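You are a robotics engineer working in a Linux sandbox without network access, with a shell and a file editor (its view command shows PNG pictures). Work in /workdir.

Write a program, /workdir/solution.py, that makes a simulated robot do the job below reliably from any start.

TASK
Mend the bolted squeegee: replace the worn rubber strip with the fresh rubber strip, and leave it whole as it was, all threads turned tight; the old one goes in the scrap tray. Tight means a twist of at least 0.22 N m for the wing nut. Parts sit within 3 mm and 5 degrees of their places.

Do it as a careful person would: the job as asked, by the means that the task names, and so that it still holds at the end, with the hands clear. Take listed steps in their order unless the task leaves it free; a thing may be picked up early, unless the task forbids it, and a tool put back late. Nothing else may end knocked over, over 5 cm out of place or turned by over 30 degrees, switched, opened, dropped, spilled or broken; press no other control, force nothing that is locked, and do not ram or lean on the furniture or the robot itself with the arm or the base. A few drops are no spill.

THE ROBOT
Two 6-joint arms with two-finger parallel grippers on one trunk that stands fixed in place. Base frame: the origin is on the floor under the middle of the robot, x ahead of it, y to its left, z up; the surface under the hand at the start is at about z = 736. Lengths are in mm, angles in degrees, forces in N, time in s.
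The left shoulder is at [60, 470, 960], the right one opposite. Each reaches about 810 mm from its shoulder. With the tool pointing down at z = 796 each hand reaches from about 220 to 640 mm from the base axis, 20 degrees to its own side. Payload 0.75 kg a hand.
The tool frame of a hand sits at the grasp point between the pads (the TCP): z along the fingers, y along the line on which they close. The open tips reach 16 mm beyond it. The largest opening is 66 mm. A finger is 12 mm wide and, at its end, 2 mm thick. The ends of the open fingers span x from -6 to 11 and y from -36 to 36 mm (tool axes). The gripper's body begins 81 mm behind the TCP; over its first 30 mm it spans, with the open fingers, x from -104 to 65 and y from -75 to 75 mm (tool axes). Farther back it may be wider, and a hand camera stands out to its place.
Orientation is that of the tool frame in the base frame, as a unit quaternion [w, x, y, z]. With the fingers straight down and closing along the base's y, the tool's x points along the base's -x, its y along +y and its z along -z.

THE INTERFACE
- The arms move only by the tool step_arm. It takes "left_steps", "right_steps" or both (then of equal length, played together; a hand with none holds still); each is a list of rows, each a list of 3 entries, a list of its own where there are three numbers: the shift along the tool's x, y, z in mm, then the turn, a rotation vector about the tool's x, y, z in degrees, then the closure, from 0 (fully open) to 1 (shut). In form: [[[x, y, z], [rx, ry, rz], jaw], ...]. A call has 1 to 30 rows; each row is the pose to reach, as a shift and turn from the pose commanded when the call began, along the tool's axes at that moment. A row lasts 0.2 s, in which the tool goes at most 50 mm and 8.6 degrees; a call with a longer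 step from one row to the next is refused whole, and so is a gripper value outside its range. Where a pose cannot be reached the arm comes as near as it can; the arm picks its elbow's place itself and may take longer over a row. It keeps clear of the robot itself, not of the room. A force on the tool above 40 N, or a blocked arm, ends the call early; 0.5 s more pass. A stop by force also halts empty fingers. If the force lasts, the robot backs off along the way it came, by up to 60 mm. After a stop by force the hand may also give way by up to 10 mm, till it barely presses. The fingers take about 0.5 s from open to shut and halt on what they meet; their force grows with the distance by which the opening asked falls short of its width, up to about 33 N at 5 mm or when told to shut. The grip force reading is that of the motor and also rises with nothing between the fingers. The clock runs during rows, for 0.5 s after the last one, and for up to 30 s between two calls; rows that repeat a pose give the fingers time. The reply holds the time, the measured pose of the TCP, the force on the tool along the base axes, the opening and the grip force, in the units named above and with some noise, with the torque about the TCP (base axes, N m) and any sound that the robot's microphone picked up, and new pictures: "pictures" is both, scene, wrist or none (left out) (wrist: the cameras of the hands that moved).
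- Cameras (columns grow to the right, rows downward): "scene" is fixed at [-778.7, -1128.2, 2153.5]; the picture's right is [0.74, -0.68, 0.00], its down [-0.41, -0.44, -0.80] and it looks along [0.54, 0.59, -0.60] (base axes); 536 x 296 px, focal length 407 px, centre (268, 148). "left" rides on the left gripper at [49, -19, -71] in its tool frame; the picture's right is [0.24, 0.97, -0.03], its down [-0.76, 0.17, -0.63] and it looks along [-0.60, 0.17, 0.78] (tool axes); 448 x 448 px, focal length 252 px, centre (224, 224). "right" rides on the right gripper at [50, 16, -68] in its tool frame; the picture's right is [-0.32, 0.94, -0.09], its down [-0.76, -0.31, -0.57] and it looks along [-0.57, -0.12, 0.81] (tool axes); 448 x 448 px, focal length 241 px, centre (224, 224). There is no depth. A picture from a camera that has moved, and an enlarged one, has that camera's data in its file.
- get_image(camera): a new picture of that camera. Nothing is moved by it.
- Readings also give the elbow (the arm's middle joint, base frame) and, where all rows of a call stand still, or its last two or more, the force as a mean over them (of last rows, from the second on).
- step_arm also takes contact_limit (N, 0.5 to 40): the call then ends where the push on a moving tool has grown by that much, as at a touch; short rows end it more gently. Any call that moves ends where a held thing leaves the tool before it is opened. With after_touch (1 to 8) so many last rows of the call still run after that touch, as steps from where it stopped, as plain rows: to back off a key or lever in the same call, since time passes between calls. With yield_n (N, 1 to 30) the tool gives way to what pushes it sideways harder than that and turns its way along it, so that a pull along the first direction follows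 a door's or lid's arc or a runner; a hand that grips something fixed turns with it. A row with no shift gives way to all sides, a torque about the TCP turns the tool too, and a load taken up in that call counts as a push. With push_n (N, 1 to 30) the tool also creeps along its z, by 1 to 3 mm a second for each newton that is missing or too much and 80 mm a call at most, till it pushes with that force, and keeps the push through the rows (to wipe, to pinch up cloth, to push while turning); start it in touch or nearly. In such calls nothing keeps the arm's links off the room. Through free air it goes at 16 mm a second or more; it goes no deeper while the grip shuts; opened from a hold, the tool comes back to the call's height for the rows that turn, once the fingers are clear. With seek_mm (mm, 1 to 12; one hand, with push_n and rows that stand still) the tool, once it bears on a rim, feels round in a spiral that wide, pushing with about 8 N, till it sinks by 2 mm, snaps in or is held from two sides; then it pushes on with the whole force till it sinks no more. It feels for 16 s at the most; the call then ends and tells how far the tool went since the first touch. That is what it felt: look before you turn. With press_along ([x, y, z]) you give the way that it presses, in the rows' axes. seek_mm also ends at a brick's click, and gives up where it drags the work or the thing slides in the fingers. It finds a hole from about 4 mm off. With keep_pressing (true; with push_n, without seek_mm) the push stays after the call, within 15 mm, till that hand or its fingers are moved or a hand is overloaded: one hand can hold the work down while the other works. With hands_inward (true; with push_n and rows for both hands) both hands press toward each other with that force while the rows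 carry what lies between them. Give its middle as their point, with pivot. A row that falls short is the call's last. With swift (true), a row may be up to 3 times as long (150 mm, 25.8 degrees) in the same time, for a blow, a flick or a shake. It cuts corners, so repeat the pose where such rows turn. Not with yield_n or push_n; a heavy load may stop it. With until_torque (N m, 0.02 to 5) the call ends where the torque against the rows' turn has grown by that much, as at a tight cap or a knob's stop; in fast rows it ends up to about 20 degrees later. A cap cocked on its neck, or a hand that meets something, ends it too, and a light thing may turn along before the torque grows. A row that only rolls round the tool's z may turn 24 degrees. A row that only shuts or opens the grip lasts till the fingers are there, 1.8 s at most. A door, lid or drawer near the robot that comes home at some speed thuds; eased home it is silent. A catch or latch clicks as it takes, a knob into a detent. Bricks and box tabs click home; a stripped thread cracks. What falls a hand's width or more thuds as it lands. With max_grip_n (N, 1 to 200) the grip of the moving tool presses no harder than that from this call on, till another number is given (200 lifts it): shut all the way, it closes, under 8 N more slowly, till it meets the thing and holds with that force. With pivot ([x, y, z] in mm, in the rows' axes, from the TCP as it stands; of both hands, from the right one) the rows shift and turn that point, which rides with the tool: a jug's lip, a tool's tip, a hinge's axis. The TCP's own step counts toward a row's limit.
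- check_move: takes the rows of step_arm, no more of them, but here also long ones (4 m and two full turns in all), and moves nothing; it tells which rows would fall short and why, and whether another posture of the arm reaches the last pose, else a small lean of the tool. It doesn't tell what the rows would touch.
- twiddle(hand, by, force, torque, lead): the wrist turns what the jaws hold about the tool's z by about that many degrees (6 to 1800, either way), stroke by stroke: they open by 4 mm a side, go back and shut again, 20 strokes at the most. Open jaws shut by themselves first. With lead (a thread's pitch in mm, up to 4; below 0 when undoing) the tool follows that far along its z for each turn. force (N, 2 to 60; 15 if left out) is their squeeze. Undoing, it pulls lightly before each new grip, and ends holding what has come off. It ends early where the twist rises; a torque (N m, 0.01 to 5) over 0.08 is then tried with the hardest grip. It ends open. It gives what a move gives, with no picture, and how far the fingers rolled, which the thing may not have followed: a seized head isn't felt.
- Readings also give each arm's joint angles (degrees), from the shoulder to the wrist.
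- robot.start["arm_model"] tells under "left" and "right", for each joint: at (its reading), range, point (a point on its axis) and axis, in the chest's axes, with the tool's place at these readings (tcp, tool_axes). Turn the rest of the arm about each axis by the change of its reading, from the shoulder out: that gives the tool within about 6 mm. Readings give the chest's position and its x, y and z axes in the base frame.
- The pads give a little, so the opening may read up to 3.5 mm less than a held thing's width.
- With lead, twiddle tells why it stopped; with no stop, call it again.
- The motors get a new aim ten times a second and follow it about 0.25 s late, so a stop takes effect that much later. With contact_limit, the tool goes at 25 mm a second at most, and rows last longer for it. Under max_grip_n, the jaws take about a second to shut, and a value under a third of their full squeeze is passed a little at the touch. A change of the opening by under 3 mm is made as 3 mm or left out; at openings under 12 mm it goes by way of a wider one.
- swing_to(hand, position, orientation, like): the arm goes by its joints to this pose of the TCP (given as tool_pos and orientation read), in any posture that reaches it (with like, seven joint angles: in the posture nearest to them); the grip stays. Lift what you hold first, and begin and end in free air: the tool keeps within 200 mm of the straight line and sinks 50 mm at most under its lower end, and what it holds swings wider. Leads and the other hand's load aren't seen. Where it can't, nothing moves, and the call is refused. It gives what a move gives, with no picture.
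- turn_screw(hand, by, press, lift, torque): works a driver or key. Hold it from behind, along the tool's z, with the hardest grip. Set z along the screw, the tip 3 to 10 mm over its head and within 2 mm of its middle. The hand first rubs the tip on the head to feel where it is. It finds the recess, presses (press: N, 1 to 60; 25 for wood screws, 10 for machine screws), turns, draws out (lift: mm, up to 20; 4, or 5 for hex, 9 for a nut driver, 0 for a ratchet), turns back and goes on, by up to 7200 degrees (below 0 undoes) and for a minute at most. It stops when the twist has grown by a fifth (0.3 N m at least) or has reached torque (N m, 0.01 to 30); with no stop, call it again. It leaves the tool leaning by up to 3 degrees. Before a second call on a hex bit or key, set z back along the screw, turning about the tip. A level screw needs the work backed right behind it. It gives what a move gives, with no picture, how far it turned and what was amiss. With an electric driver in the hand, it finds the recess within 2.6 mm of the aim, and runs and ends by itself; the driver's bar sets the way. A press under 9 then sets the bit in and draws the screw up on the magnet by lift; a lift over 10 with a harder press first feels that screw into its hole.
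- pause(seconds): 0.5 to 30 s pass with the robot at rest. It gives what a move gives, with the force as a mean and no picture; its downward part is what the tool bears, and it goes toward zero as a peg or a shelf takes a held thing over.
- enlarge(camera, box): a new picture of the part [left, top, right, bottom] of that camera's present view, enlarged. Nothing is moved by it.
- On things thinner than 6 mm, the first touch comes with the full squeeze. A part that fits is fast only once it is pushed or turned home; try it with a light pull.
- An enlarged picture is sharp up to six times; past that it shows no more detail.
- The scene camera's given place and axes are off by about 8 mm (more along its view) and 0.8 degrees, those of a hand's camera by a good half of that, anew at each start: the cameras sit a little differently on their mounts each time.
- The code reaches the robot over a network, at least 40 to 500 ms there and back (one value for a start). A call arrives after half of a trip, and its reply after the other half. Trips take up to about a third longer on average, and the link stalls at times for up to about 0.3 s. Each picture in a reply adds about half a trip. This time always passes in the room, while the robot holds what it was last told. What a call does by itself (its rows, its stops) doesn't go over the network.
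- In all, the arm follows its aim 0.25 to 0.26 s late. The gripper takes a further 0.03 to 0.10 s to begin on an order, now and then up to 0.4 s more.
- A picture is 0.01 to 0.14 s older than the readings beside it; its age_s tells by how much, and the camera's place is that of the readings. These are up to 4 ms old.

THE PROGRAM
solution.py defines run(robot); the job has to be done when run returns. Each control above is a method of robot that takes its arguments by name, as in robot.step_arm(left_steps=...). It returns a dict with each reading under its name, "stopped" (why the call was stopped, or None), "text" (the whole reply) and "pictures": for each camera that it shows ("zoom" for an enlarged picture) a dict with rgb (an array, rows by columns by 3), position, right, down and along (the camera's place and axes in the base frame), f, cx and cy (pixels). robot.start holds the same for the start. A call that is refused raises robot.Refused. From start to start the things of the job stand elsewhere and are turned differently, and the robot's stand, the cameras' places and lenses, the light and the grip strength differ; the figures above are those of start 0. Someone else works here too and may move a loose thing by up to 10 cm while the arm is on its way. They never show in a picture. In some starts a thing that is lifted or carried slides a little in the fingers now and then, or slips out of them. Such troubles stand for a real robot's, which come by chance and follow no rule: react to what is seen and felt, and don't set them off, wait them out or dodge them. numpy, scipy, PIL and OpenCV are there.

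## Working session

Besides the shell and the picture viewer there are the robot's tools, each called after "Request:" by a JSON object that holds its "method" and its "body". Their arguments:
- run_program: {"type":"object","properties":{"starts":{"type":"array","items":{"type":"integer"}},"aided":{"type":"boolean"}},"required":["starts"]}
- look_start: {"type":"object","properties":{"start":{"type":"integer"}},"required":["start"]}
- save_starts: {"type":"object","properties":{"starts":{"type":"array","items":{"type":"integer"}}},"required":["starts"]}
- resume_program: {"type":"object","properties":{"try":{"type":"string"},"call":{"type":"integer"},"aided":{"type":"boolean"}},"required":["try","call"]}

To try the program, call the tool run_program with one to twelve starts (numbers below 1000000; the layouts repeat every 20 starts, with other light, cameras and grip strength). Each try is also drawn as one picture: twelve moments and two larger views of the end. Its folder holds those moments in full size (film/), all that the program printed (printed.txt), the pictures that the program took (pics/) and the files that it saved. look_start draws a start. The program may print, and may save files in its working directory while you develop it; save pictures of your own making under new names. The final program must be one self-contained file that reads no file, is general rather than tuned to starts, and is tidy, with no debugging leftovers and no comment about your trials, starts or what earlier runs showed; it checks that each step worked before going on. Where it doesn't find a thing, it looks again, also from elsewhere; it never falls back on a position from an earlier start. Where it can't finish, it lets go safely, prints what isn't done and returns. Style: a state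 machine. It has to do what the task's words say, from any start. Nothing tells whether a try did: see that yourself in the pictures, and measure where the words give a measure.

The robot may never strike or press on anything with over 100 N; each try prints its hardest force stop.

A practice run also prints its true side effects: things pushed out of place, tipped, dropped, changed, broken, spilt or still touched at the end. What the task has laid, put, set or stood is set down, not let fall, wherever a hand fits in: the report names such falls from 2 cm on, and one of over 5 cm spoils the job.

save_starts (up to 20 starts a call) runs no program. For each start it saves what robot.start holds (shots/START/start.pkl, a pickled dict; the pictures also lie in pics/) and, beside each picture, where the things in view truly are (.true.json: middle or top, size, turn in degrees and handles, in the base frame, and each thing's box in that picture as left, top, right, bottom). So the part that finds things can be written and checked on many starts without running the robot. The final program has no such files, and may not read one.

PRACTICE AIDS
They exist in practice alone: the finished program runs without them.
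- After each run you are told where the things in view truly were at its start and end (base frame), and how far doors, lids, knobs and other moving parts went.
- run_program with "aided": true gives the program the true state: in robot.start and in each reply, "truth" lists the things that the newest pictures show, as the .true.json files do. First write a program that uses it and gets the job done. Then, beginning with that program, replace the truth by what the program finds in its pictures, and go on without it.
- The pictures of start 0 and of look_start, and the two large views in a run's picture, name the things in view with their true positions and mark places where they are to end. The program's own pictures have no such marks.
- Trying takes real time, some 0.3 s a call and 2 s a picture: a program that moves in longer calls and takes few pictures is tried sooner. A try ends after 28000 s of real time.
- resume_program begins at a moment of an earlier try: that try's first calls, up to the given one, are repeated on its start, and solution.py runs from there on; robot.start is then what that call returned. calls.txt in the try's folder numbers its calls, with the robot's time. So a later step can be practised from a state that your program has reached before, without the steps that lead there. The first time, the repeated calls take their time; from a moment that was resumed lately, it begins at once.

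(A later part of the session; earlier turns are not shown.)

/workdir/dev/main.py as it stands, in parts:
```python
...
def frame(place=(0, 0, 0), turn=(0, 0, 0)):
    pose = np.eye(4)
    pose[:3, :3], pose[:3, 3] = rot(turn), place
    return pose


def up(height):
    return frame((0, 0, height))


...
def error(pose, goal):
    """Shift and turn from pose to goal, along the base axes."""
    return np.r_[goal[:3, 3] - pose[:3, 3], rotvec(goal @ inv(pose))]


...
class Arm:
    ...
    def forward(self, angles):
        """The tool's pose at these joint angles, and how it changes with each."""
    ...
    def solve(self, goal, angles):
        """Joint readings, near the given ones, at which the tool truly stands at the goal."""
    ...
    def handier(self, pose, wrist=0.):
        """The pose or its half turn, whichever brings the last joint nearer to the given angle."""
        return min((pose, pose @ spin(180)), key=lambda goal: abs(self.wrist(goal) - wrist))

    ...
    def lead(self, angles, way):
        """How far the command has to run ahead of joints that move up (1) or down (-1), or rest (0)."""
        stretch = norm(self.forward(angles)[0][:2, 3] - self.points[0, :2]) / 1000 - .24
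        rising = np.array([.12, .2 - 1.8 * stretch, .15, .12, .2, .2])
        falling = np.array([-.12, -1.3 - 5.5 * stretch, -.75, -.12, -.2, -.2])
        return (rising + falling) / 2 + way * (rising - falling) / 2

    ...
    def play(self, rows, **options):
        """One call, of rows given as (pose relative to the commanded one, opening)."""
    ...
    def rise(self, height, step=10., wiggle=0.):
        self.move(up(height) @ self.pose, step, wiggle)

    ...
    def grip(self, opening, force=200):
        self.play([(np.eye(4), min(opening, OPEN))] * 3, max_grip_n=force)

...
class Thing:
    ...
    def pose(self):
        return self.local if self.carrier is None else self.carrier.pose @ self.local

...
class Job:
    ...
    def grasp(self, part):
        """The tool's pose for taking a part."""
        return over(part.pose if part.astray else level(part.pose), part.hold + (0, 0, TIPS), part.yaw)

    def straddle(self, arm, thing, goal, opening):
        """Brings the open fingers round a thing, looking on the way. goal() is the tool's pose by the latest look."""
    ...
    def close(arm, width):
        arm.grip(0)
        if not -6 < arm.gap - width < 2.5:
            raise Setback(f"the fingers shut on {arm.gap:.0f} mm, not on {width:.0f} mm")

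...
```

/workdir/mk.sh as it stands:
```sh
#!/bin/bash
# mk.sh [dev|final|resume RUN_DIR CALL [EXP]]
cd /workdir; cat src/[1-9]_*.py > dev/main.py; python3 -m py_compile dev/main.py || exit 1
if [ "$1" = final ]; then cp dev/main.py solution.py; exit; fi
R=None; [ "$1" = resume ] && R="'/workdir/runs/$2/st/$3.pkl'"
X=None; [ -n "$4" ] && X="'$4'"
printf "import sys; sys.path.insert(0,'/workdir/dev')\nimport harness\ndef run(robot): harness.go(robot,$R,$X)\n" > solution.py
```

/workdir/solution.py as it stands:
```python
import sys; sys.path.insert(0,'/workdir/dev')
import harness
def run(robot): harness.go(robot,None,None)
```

View /workdir/pics/m.png

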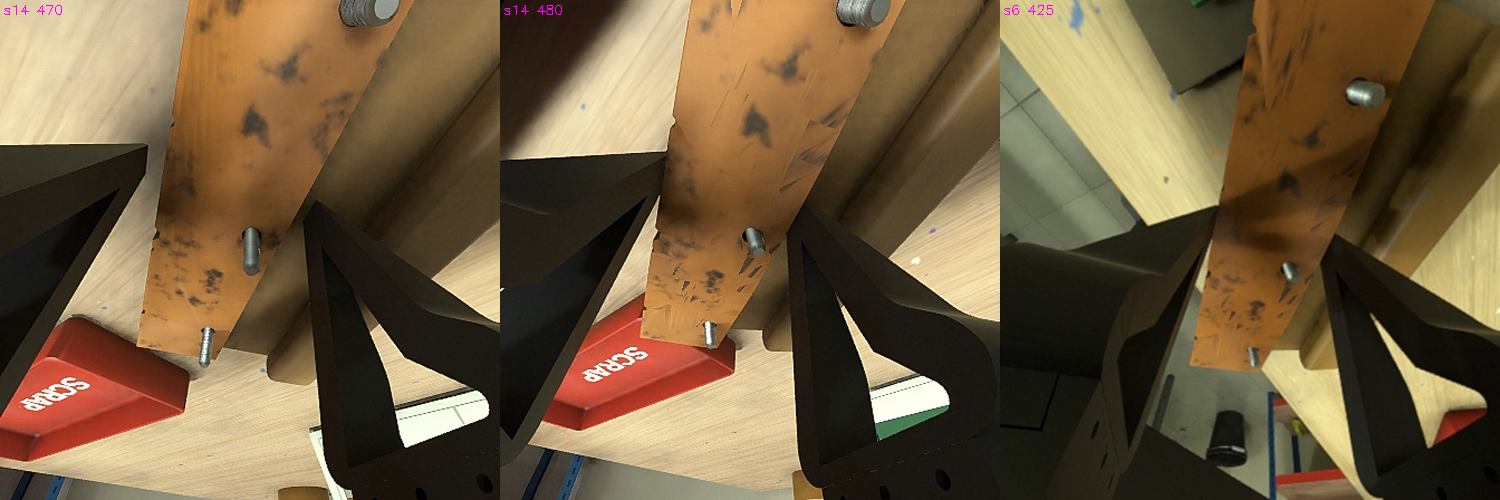

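```bash
cd /workdir && grep STATE runs/021_start6/out.txt | sed -n 9,13p; cat > dev/e2.py <<'E'
from main import *
def tr(R,side='left'):
    o=R.r.get_image(camera=side);d={x['name'][:2]:x for x in o['truth']}
    print('   ',*[(k,d[k]['centre'],d[k]['yaw'],d[k]['tilt'],d[k]['foot_top_z']) for k in('bo','wo') if k in d])
    return d['bo']['tilt']
def wig(L,goal,step,amp,period=4):
    path=L.path(goal,step)
    ways=np.clip(np.diff(path,axis=0)*(len(path)-1)/.15,-1,1)
    a6=np.array(amp,float);dq=np.linalg.solve(L.rates,np.r_[L.pose[:3,:3]@a6[:3],L.pose[:3,:3]@a6[3:]])
    cm=[a+L.lead(a,w)+dq*np.cos(2*np.pi*(k+1)/period) for k,(a,w) in enumerate(zip(path[1:],ways))]
    P=[L.forward(c)[0] for c in cm+[path[-1]+L.lead(path[-1],ways[-1])]]
    for f in range(0,len(P),20): L.play([(inv(L.command)@p,L.opening) for p in P[f:f+20]],**({'swift':True} if amp[5]>4 and period==2 else {}))
def go(j,R):
    s,L=j.scene,j.left
    j.part=w=s.worn
    for amp,step,per in TR:
        print('TRIAL',amp,step,per)
        off=inv(j.grasp(w))@L.handier(j.grasp(w))@frame((-4.5,0,0))
        j.straddle(L,w,lambda:j.grasp(w)@off,w.width+14);j.close(L,w.width);T0=L.pose
        for h in (7,11,15,19,24):
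            wig(L,up(h)@T0,step if h>7 else .5,amp,per)
            print(h,error(T0,L.pose),end='')
            if tr(R)>3: break
        wig(L,T0,1.,(0,0,0,0,0,2))
        L.grip(58);L.rise(30)
TR=(((0,0,0,0,0,4),.3,2),((0,0,0,0,0,4),.07,2),((0,0,0,0,0,7),.2,2),((0,0,0,0,0,11),.2,2),((0,0,0,0,0,2),.07,2),((0,0,0,0,0,8),.07,4))
E
./mk.sh resume 021_start6 408 e2; ls runs/021_start6/st | sort -n | tr '\n' ' '
```

```text
400 === STATE park clamp bar
408 === STATE pick worn strip
428 === STATE recover worn strip
436 === STATE pick worn strip
457 === STATE recover worn strip
2.pkl 36.pkl 130.pkl 139.pkl 248.pkl 257.pkl 377.pkl 386.pkl 400.pkl 408.pkl 428.pkl 436.pkl 457.pkl 465.pkl 486.pkl 494.pkl 514.pkl 522.pkl 543.pkl 551.pkl 572.pkl 580.pkl 600.pkl 608.pkl 629.pkl 
```

Request:
{"method": "resume_program", "body": {"try": "021_start6", "call": 408, "aided": true}}

```text
start 6: the program ran to its end; ended at 842 s after 132 calls; force stops 0; side effects: the hand isn't clear of sq handle; picture: runs/022_start6/film.png
truly, at the start (base frame, mm): bolted squeegee middle [411.0, 94.0, 750.0], turned -143.0 degrees; fresh rubber strip middle [405.0, 332.0, 752.0], turned -93.0 degrees; clamp bar middle [394.0, 116.0, 755.0], turned -143.0 degrees; wing nut middle [446.0, 155.0, 770.0], turned 104.0 degrees; wing nut middle [394.0, 116.0, 769.0], turned -64.0 degrees; wing nut middle [342.0, 77.0, 768.0], turned -143.0 degrees; worn rubber strip middle [387.0, 125.0, 747.0], turned -143.0 degrees; scrap top [443.0, -277.0, 735.0], turned -105.0 degrees; scrap tray middle [443.0, -277.0, 746.0], turned -105.0 degrees; squeegee parts board middle [502.0, 327.0, 741.0], turned -93.0 degrees
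truly, at the end (base frame, mm): bolted squeegee middle [424.0, 97.0, 750.0], turned -131.0 degrees; fresh rubber strip middle [405.0, 332.0, 752.0], turned -93.0 degrees; clamp bar middle [475.0, 327.0, 753.0], turned -93.0 degrees; worn rubber strip middle [394.0, 122.0, 747.0], turned -131.0 degrees; scrap top [443.0, -277.0, 735.0], turned -105.0 degrees; squeegee parts board middle [502.0, 327.0, 741.0], turned -93.0 degrees; scrap tray middle [443.0, -277.0, 746.0], turned -105.0 degrees; leaflet middle [767.0, 33.0, 864.0], turned -93.0 degrees
521 l move [382.5 119.4 787.2] err [-0.7  0.9  0.1 -0.1 -0.
```

```bash
cd /workdir && grep -v "true\|move\|SEE\|settle\|grip" runs/022_start6/out.txt | sed 's/\.0//g; s/  */ /g' | cut -c1-200
```

```text
TRIAL (0, 0, 0, 0, 0, 4) 0.3 2
7 [-0.9 0.8 5.8 0.3 0.2 0.6] ('bo', [417, 105, 750], -131, 0, [731, 769]) ('wo', [388, 130, 750], -131, 1, [742, 757])
11 [-1. 0.5 8.9 0.4 0.3 -0.3] ('bo', [417, 105, 751], -131, 2, [731, 771]) ('wo', [388, 131, 752], -132, 1, [745, 760])
15 [-2.7 1.3 12.4 0.4 0.4 0.8] ('bo', [416, 106, 753], -130, 4, [731, 774]) ('wo', [386, 131, 756], -131, 0, [748, 764])
TRIAL (0, 0, 0, 0, 0, 4) 07 2
7 [-0.9 0.2 6. 0.2 0.1 0.5] ('bo', [421, 101, 750], -131, 0, [731, 769]) ('wo', [392, 126, 750], -131, 2, [742, 758])
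11 [-0.4 -0.2 9.6 0.1 0.2 0.4] ('bo', [421, 100, 751], -131, 1, [731, 770]) ('wo', [392, 126, 753], -132, 2, [744, 762])
15 [-2.7 1.8 11.6 0.7 0.5 -0.7] ('bo', [419, 102, 751], -132, 2, [731, 771]) ('wo', [390, 128, 755], -133, 1, [747, 764])
19 [ 0.5 -1.4 18.5 -0.1 0. -0.3] ('bo', [421, 99, 754], -132, 6, [731, 777]) ('wo', [393, 125, 762], -132, 2, [754, 771])
TRIAL (0, 0, 0, 0, 0, 7) 0.2 2
7 [-0.4 -0.6 6.3 0.1 0.2 0.6] ('bo', [421, 100, 750], -130, 0, [731, 769]) ('wo', [392, 125, 751], -131, 0, [743, 758])
11 [-2. 2.6 8. 0.6 0.3 -0.9] ('bo', [419, 102, 750], -133, 0, [731, 769]) ('wo', [390, 128, 752], -132, 1, [745, 760])
15 [ 0.8 -1.5 14.1 -0.2 -0.1 0.9] ('bo', [422, 99, 753], -131, 4, [731, 775]) ('wo', [393, 125, 758], -130, 0, [750, 766])
TRIAL (0, 0, 0, 0, 0, 11) 0.2 2
7 [-1.1 0.2 5.2 0.3 0.2 0.6] ('bo', [421, 101, 750], -130, 0, [731, 769]) ('wo', [391, 126, 750], -131, 2, [742, 758])
11 [-1.1 0.3 8.5 0.3 0.2 -0.8] ('bo', [420, 100, 751], -131, 1, [731, 770]) ('wo', [391, 126, 753], -132, 2, [745, 761])
15 [-1.7 0.9 12.8 0.4 0.4 0.6] ('bo', [420, 102, 753], -130, 4, [731, 774]) ('wo', [390, 127, 757], -131, 1, [749, 765])
TRIAL (0, 0, 0, 0, 0, 2) 07 2
7 [ 0.1 -0.3 6.3 0.1 0. 0.6] ('bo', [421, 100, 750], -131, 0, [731, 769]) ('wo', [391, 125, 750], -131, 1, [742, 758])
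11 [-2.7 1.9 8.5 0.5 0.4 -0.8] ('bo', [418, 101, 750], -132, 0, [731, 769]) ('wo', [389, 128, 752], -132, 0, [744, 759])
15 [ 1.2 -2.1 15. 0. -0.2 0.8] ('bo', [422, 98, 753], -131, 4, [731, 774]) ('wo', [393, 124, 758], -130, 1, [751, 766])
TRIAL (0, 0, 0, 0, 0, 8) 07 4
7 [-0.7 0.5 6.5 0.3 0.2 0.7] ('bo', [423, 98, 750], -129, 0, [731, 769]) ('wo', [393, 123, 750], -130, 0, [742, 757])
11 [-2. 1.7 8.4 0.4 0.4 -1. ] ('bo', [421, 98, 750], -133, 0, [731, 769]) ('wo', [392, 125, 752], -132, 0, [744, 759])
15 [ 0.5 -1.1 15. 0.1 0.1 0.7] ('bo', [424, 97, 753], -131, 4, [731, 774]) ('wo', [394, 122, 758], -130, 0, [750, 766])
END cpu 3.851858737
```

```bash
cd /workdir && ls && cat mk.sh && wc -l src/*.py && cat src/1_shapes.py src/2_vision.py
```

```text
dev
mk.sh
mont.py
pics
runs
shots
solution.py
src
start0
summ.py
#!/bin/bash
# mk.sh [dev|final|resume RUN_DIR CALL [EXP]]
cd /workdir; cat src/[1-9]_*.py > dev/main.py; python3 -m py_compile dev/main.py || exit 1
if [ "$1" = final ]; then cp dev/main.py solution.py; exit; fi
R=None; [ "$1" = resume ] && R="'/workdir/runs/$2/st/$3.pkl'"
X=None; [ -n "$4" ] && X="'$4'"
printf "import sys; sys.path.insert(0,'/workdir/dev')\nimport harness\ndef run(robot): harness.go(robot,$R,$X)\n" > solution.py
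  207 src/1_shapes.py
  168 src/2_vision.py
  202 src/3_arm.py
  172 src/4_scene.py
  499 src/5_job.py
 1248 total
"""Mend the bolted squeegee: swap the worn rubber strip for the fresh one.

The left hand undoes the wing nuts, lays them and the clamp bar on the parts
board, and passes the worn strip to the right hand, which lays it in the scrap
tray. The left hand then fits the fresh strip, the bar and the nuts.

Things are found by fitting their outlines to the hand cameras' pictures.
Lengths are in mm, angles in degrees; poses are 4 x 4 matrices.
"""
from contextlib import suppress
from itertools import product

import cv2
import numpy as np
from numpy.linalg import inv, norm
from scipy.ndimage import gaussian_filter1d
from scipy.optimize import least_squares
from scipy.spatial import ConvexHull
from scipy.spatial.transform import Rotation


class Setback(Exception):
    """A step did not work out as its check demands."""


# ---------------------------------------------------------------- geometry

def rot(vector):
    return Rotation.from_rotvec(vector, degrees=True).as_matrix()


def rotvec(pose):
    return Rotation.from_matrix(pose[:3, :3]).as_rotvec(degrees=True)


def frame(place=(0, 0, 0), turn=(0, 0, 0)):
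    pose = np.eye(4)
    pose[:3, :3], pose[:3, 3] = rot(turn), place
    return pose


def up(height):
    return frame((0, 0, height))


def spin(angle):
    return frame(turn=(0, 0, angle))


def apply(pose, points):
    return np.asarray(points, float) @ pose[:3, :3].T + pose[:3, 3]


def unit(vectors):
    return vectors / np.maximum(norm(vectors, axis=-1, keepdims=True), 1e-12)


def wrap(angle, period=360):
    return (angle + period / 2) % period - period / 2


def heading(pose):
    return np.degrees(np.arctan2(pose[1, 0], pose[0, 0]))


def tilt(pose):
    return np.degrees(np.arccos(np.clip(pose[2, 2], -1, 1)))


def level(pose):
    return frame(pose[:3, 3], (0, 0, heading(pose)))


def error(pose, goal):
    """Shift and turn from pose to goal, along the base axes."""
    return np.r_[goal[:3, 3] - pose[:3, 3], rotvec(goal @ inv(pose))]


def over(pose, place, yaw=0, pitch=0):
    """Pose of a tool that points down at a place in the given frame."""
    return pose @ frame(place, (0, 0, yaw)) @ frame(turn=(0, 180 + pitch, 0))


# ------------------------------------------------------------------ shapes

TABLE, BOARD, REST, WOOD, WORN, FRESH, STEEL, BRASS, RED, FINGER, HOLE, BLIND = range(12)
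COLOURS = [(215, 195, 160), (140, 120, 95), (200, 160, 110), (160, 108, 62), (235, 140, 45), (60, 160, 100),
           (195, 195, 198), (185, 140, 45), (170, 40, 35), (35, 35, 35), (30, 30, 30), (0, 0, 0)]


class Solid:
    """A convex body of one stuff. The outline of a traced one is sought in pictures."""

    def __init__(self, points, stuff, traced=True):
        self.points, self.stuff, self.traced = np.asarray(points, float), stuff, traced
        self.middle = self.points.mean(0)
        self.radius = norm(self.points - self.middle, axis=1).max()
        hull = ConvexHull(self.points)
        planes = hull.equations
        self.planes = planes[np.unique(planes.round(4) + 0., axis=0, return_index=True)[1]]
        bent = (planes[:, None, :3] * planes[hull.neighbors, :3]).sum(2) < .99999
        face, corner = np.nonzero(bent & (hull.neighbors > np.arange(len(planes))[:, None]))
        self.ends = self.points[hull.simplices[face[:, None], (corner[:, None] + [1, 2]) % 3]]
        self.sides = planes[np.c_[face, hull.neighbors[face, corner]]]

    def outline(self, eye, spacing):
        """Points along the outline as seen from the eye, and its outward normals there."""
        facing = self.sides @ np.r_[eye, 1] > 0
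        ends = self.ends[facing[:, 0] != facing[:, 1]]
        if not len(ends):
            return np.zeros((0, 3)), np.zeros((0, 3))
        span = norm(unit(ends[:, 0] - eye) - unit(ends[:, 1] - eye), axis=1) / spacing
        total = np.r_[0, np.cumsum(span)]
        at = np.linspace(0, total[-1], max(int(total[-1]), 14), endpoint=False) + .01
        edge = np.clip(np.searchsorted(total, at) - 1, 0, len(span) - 1)
        along = ends[edge, 1] - ends[edge, 0]
        points = ends[edge, 0] + along * ((at - total[edge]) / span[edge])[:, None]
        normals = unit(np.cross(points - eye, along))
        return points, normals * np.sign(((points - self.middle) * normals).sum(1))[:, None]

    def hit(self, eye, rays):
        """Distance along each ray to the solid; infinite where it misses."""
        to = self.middle - eye
        close = to @ to - (rays @ to) ** 2 < self.radius ** 2
        depth = np.full(len(rays), np.inf)
        if close.any():
            rate = rays[close] @ self.planes[:, :3].T + 1e-12
            at = -(self.planes @ np.r_[eye, 1]) / rate
            enter, leave = np.where(rate < 0, at, -np.inf).max(1), np.where(rate > 0, at, np.inf).min(1)
            depth[close] = np.where((enter < leave) & (enter > 0), enter, np.inf)
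        return depth


def block(xs, ys, zs, stuff, rounding=0., traced=True):
    ball = unit(np.array([p for p in product(range(3), repeat=3) if max(p) == 2], float)) if rounding else np.ones((1, 3))
    corners = zip(product(xs, ys, zs), product((-1, 1), repeat=3))
    return Solid(np.vstack([corner + rounding * (ball - 1) * signs for corner, signs in corners]), stuff, traced)


def lathe(y, rings, stuff, traced=True):
    angles = np.linspace(0, 2 * np.pi, 24, endpoint=False)
    return Solid([(r * np.cos(a), y + r * np.sin(a), z) for r, z in rings for a in angles], stuff, traced)


def disc(y, z, radius, stuff):
    return lathe(y, [(radius, z - .03), (radius, z + .03)], stuff)


def moved(solids, pose=np.eye(4), scale=1.):
    return [Solid(apply(pose, solid.points * scale), solid.stuff, solid.traced) for solid in solids]


# Sizes before scaling. Each part's origin is the middle of its (middle) hole on its underside;
# the squeegee's is on the table under the middle stud, with x toward its grip.
STUDS = (70, 0, -70)
STRIP_SEAT, BAR_SEAT, NUT_SEAT, STUD_TOP = 12, 21, 29, 40
BOARD_TOP, REST_TOP, TRAY_FLOOR, TRAY_TOP = 10.5, 19.5, 4, 29
FLAT, RESTING, HANGING = 0., 3.7, 7.7      # how far a strip's ends droop
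WING_SPAN, HUB_WIDTH, PITCH = 34.1, 14.2, 1.


def handle_shape():
    return [block((-16, 76), (-100, 100), (0, 12), WOOD, 2), block((44.5, 76), (-100, 100), (4, 30), WOOD, 5.5)] + \
        [lathe(y, [(3, 12), (3, STUD_TOP - 1), (2, STUD_TOP)], STEEL) for y in STUDS]


def strip_shape(stuff, droop):
    solids = [block((-36, 12), (-34, 34), (0, 9), stuff), disc(0, 9, 3.7, HOLE)]
    for side in (-1, 1):
        hinge = frame((0, 33 * side, 4.5))
        end = [block((-36, 12), (32 * side, 100 * side), (0, 9), stuff), disc(70 * side, 9, 3.7, HOLE)]
        solids += moved(end, hinge @ frame(turn=(-droop * side, 0, 0)) @ inv(hinge))
    return solids


def bar_shape():
    """The bar's sides mirror the room, so only its top is traced."""
    return [block((-12, 12), (-100, 100), (7.95, 8), STEEL)] + [disc(y, 8, 3.7, HOLE) for y in STUDS]


def nut_shape():
    wing = ((5.2, 11.6), (11.4, 20.5), (WING_SPAN / 2, 19.5), (16.5, 10.9), (7, 1.2))
    return [lathe(0, [(HUB_WIDTH / 2, 0), (HUB_WIDTH / 2, 12)], BRASS), disc(0, 12, 3.36, HOLE), disc(0, 0, 3.36, HOLE)] + \
        [Solid([(x, side * y, z) for y, z in wing for x in (-1.95, 1.95)], BRASS) for side in (-1, 1)]


def nut_room():
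    """The room that a nut may take up, whichever way its wings stand."""
    return [lathe(0, [(8, -1), (18, 10), (18, 23)], BLIND, False)]


def board_shape():
    rests = [block(xs, (y - 4.3, y + 4.3), (BOARD_TOP, REST_TOP), REST) for xs in ((-50, -11), (88, 141)) for y in (-35.5, 35.5)]
    return [block((-155, 155), (-120, 120), (0, BOARD_TOP), BOARD)] + rests


def tray_shape(height):
    return [block((-48, 48), (-120.5, 120.5), (0, height), RED, 1.9)]


def finger_shape(gap, stuff=BLIND):
    blade = ((16, (-.35, 9.6), (-.5, 1.1)), (-30, (-16.85, 18.5), (4.1, 21.8)))
    root = ((-28, (-18, 23), (2, 26)), (-65, (-32, 27), (3, 40)))
    return [Solid([(x, side * (gap / 2 + y), z) for z, xs, ys in cuts for x in xs for y in ys], kind, kind != BLIND)
            for side in (-1, 1) for cuts, kind in ((blade, stuff), (root, BLIND))]


# ------------------------------------------------------------------ vision

def tint(rgb):
    """Colour on log scales, so that differences do not depend on the light."""
    r, g, b = np.moveaxis(np.log(np.asarray(rgb, np.float32) + 12), -1, 0)
    return np.stack([r - g, (r + g) / 2 - b, (r + g + b) / 6], -1)


TINTS = tint(COLOURS)


def camera_pose(picture):
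    axes = np.array([picture["right"], picture["down"], picture["along"]]).T
    return frame(picture["position"], rotvec(axes))


def cast(bodies, rays):
    """Depth and stuff that rays from the origin meet among bodies, given as (solids, pose)."""
    depth, stuff = np.full(len(rays), 1e6), np.full(len(rays), TABLE)
    for solids, pose in bodies:
        eye, local = inv(pose)[:3, 3], rays @ pose[:3, :3]
        for solid in solids:
            at = solid.hit(eye, local)
            nearer = at < depth
            depth[nearer], stuff[nearer] = at[nearer], solid.stuff
    return depth, stuff


class View:
    """A picture, the pose of its camera, and the fingers that stand in it."""

    def __init__(self, picture, eye, fingers=()):
        self.rgb = picture["rgb"].astype(np.float32)
        self.tint = tint(self.rgb)
        self.focal, self.centre = picture["f"], np.array([picture["cx"], picture["cy"]]) - .5
        self.size = np.array(self.rgb.shape[1::-1])
        self.eye, self.fingers = eye, list(fingers)

    def pixel(self, points):
        return points[..., :2] / np.maximum(points[..., 2:], 1e-3) * self.focal + self.centre

    def ray(self, pixels):
        return unit(np.c_[(pixels - self.centre) / self.focal, np.ones(len(pixels))])

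    def shows(self, pixels):
        return (pixels > 3).all(-1) & (pixels < self.size - 4).all(-1)

    def edges(self, solids, pose, others, margin):
        """The visible outline: its points, pixels and normals, and the stuff inside and outside."""
        bodies = [(shape, inv(self.eye) @ place) for shape, place in [(solids, pose), *others, *self.fingers]]
        seen = bodies[0][1]
        outlines = [(*solid.outline(inv(seen)[:3, 3], 4 / self.focal), solid.stuff) for solid in solids if solid.traced]
        rows = np.vstack([np.c_[points, normals, np.full(len(points), stuff)] for points, normals, stuff in outlines])
        rows = rows[self.shows(self.pixel(apply(seen, rows[:, :3])))]
        points, own = apply(seen, rows[:, :3]), rows[:, 6].astype(int)
        pixels, normals = self.pixel(points), unit((rows[:, 3:6] @ seen[:3, :3].T)[:, :2])
        probes = np.vstack([pixels + step * normals for step in (-.3, 1, margin, -margin)])
        depth, stuff = (found.reshape(4, -1) for found in cast(bodies, self.ray(probes)))
        ok = (stuff[0] == own) & (depth[0] > norm(points, axis=1) - 4) & (stuff[1] != own) & (stuff != BLIND).all(0)
        return rows[ok, :3], pixels[ok], normals[ok], own[ok], stuff[1, ok]

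    @staticmethod
    def slopes(image, pixels, normals, steps, blur):
        """How the image changes along each normal."""
        line = pixels[:, None] + normals[:, None] * steps[:, None]
        aside = normals[:, None, ::-1] * [1.3, -1.3]
        cuts = [cv2.remap(image, (line + side * aside).astype(np.float32), None, cv2.INTER_LINEAR,
                          borderMode=cv2.BORDER_REPLICATE) for side in (-1, 0, 1)]
        return gaussian_filter1d(np.mean(cuts, axis=0), blur, axis=1, order=1)

    def match(self, pixels, normals, inner, outer, reach):
        """Where the expected change of colour lies along each normal, and how clear it is."""
        blur = max(.8, reach / 5)
        steps = np.arange(-reach - int(2 * blur) - 2, reach + int(2 * blur) + 3)
        change = TINTS[outer] - TINTS[inner]
        change[inner == HOLE], change[outer == HOLE] = (0, 0, .3), (0, 0, -.3)
        slope = self.slopes(self.tint, pixels, normals, steps, blur) * 2.5 * np.hypot(blur, .8)
        agreed = np.maximum((slope * unit(change)[:, None]).sum(2), 0)
        score = agreed ** 2 / (norm(slope, axis=2) + 1e-6) / norm(change, axis=1)[:, None]
        best = np.argmax(np.sqrt(score) * np.exp(-.5 * (steps / reach) ** 2) * (abs(steps) <= reach), axis=1)
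        each = np.arange(len(pixels))
        weight = np.clip(score[each, best] / .3, 0, 1) * (abs(steps[best]) < reach)
        if reach <= 4:
            score = norm(self.slopes(self.rgb, pixels, normals, steps, .8), axis=2)
            best = np.argmax(score * (abs(steps - steps[best, None]) <= 1), axis=1)
        best = best.clip(1, len(steps) - 2)
        before, peak, after = (score[each, best + k] for k in (-1, 0, 1))
        fine = np.clip((before - after) / np.minimum(2 * (before - 2 * peak + after), -1e-9), -.7, .7)
        return pixels + normals * (steps[best] + fine)[:, None], weight

    def search(self, solids, pose, others, span, cell):
        """Likely poses of a shape that lies as in the given pose, but shifted up to span and turned."""
        def grid(half):
            steps = np.arange(-int(half / cell), int(half / cell) + 1) * cell
            return np.stack([*np.meshgrid(steps, steps), np.zeros((len(steps),) * 2)], -1)

        points = np.vstack([apply(pose, solid.points) for solid in solids])
        middle = (points.min(0) + points.max(0)) / 2
        plane = grid(norm((points - middle)[:, :2], axis=1).max() + 4 * cell)
        rays = unit(plane.reshape(-1, 3) - (0, 0, 3000))
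        stuff = cast([(solids, frame(-middle - (0, 0, 3000)) @ pose)], rays)[1].reshape(plane.shape[:2])
        mask = cv2.dilate(np.float32(stuff != TABLE), np.ones((7, 7))) * (stuff != BLIND)
        pattern = (TINTS[stuff] - TINTS[stuff][mask > 0].mean(0)) * mask[..., None]

        plane = grid(span + plane.max()) + middle
        seen = apply(inv(self.eye), plane)
        pixels = self.pixel(seen)
        known = cast([(shape, inv(self.eye) @ place) for shape, place in self.fingers + others], unit(seen.reshape(-1, 3)))[1]
        shown = self.shows(pixels) & (known <= REST).reshape(plane.shape[:2])
        allowed = self.shows(pixels) & (norm(plane - middle, axis=2) < span)
        if shown.sum() < mask.sum() / 2:
            return []
        top = cv2.remap(cv2.GaussianBlur(self.tint, (0, 0), 1), pixels.astype(np.float32), None, cv2.INTER_LINEAR)
        top = (top - np.median(top[shown], axis=0)) * shown[..., None]
        layers = np.dstack([top, (top ** 2).sum(2)])

        found = []
        for angle in range(0, 360, 10):
            turn = cv2.getRotationMatrix2D(((len(mask) - 1) / 2,) * 2, -angle, 1)
            kernel, window = (cv2.warpAffine(image, turn, mask.shape) for image in (pattern, mask))
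            common = sum(cv2.filter2D(top[..., k], -1, kernel[..., k]) for k in range(3))
            sums = cv2.filter2D(layers, -1, window)
            score = 2 * common / (sums[..., 3] - (sums[..., :3] ** 2).sum(2) / window.sum() + (kernel ** 2).sum())
            for peak in np.argwhere((score == cv2.dilate(score, np.ones((9, 9)))) & (score > .25) & allowed):
                found.append((score[tuple(peak)], plane[tuple(peak)], angle))
        kept = []
        for _, place, angle in sorted(found, key=lambda peak: -peak[0]):
            if len(kept) < 6 and all(norm(place - p) > 6 * cell or abs(wrap(angle - a)) > 25 for p, a in kept):
                kept.append((place, angle))
        return [frame(place, (0, 0, angle)) @ frame(-middle) @ pose for place, angle in kept]


def fit(views, solids, guess, spread, others=(), reaches=(16, 10, 6, 4, 3)):
    """Pose at which a shape's outline lies on the pictures' edges, and the share of it that does.

    spread tells how far the guess may be off, along and about the shape's own axes.
    """
    pose, prior, share = guess, np.diag(np.array(spread, float) ** -2), 0.
    for reach in reaches:
        found = []
        for view in views:
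            points, pixels, normals, inner, outer = view.edges(solids, pose, others, min(reach, 6))
            if len(points) >= 10:
                found.append((view, points, normals, *view.match(pixels, normals, inner, outer, reach)))
        if not found:
            return guess, 0.
        for tolerance in np.geomspace(reach * .6, max(.6, reach / 6), 5):
            drift = inv(guess) @ pose
            curve, pull, good = prior.copy(), -prior @ np.r_[drift[:3, 3], rotvec(drift)], []
            for view, points, normals, pixels, weight in found:
                seen = inv(view.eye) @ pose
                local = apply(seen, points)
                miss = ((pixels - view.pixel(local)) * normals).sum(1)
                rate = np.c_[normals, -(normals * local[:, :2]).sum(1) / local[:, 2]] * view.focal / local[:, 2:] @ seen[:3, :3]
                rate = np.c_[rate, np.radians(np.cross(points, rate))]
                trust = weight / (1 + (miss / tolerance) ** 2) ** 2 / tolerance / 4
                curve += rate.T @ (rate * trust[:, None])
                pull += rate.T @ (trust * miss)
                good.append((weight > .3) & (abs(miss) < 1.2))
            step = np.linalg.solve(curve, pull)
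            pose, share = pose @ frame(step[:3], step[3:]), np.concatenate(good + [np.zeros(6)]).mean()
    return pose, share


def best_fit(views, solids, guesses, *settings):
    return max((fit(views, solids, guess, *settings) for guess in guesses), key=lambda found: found[1], default=(None, 0.))
```

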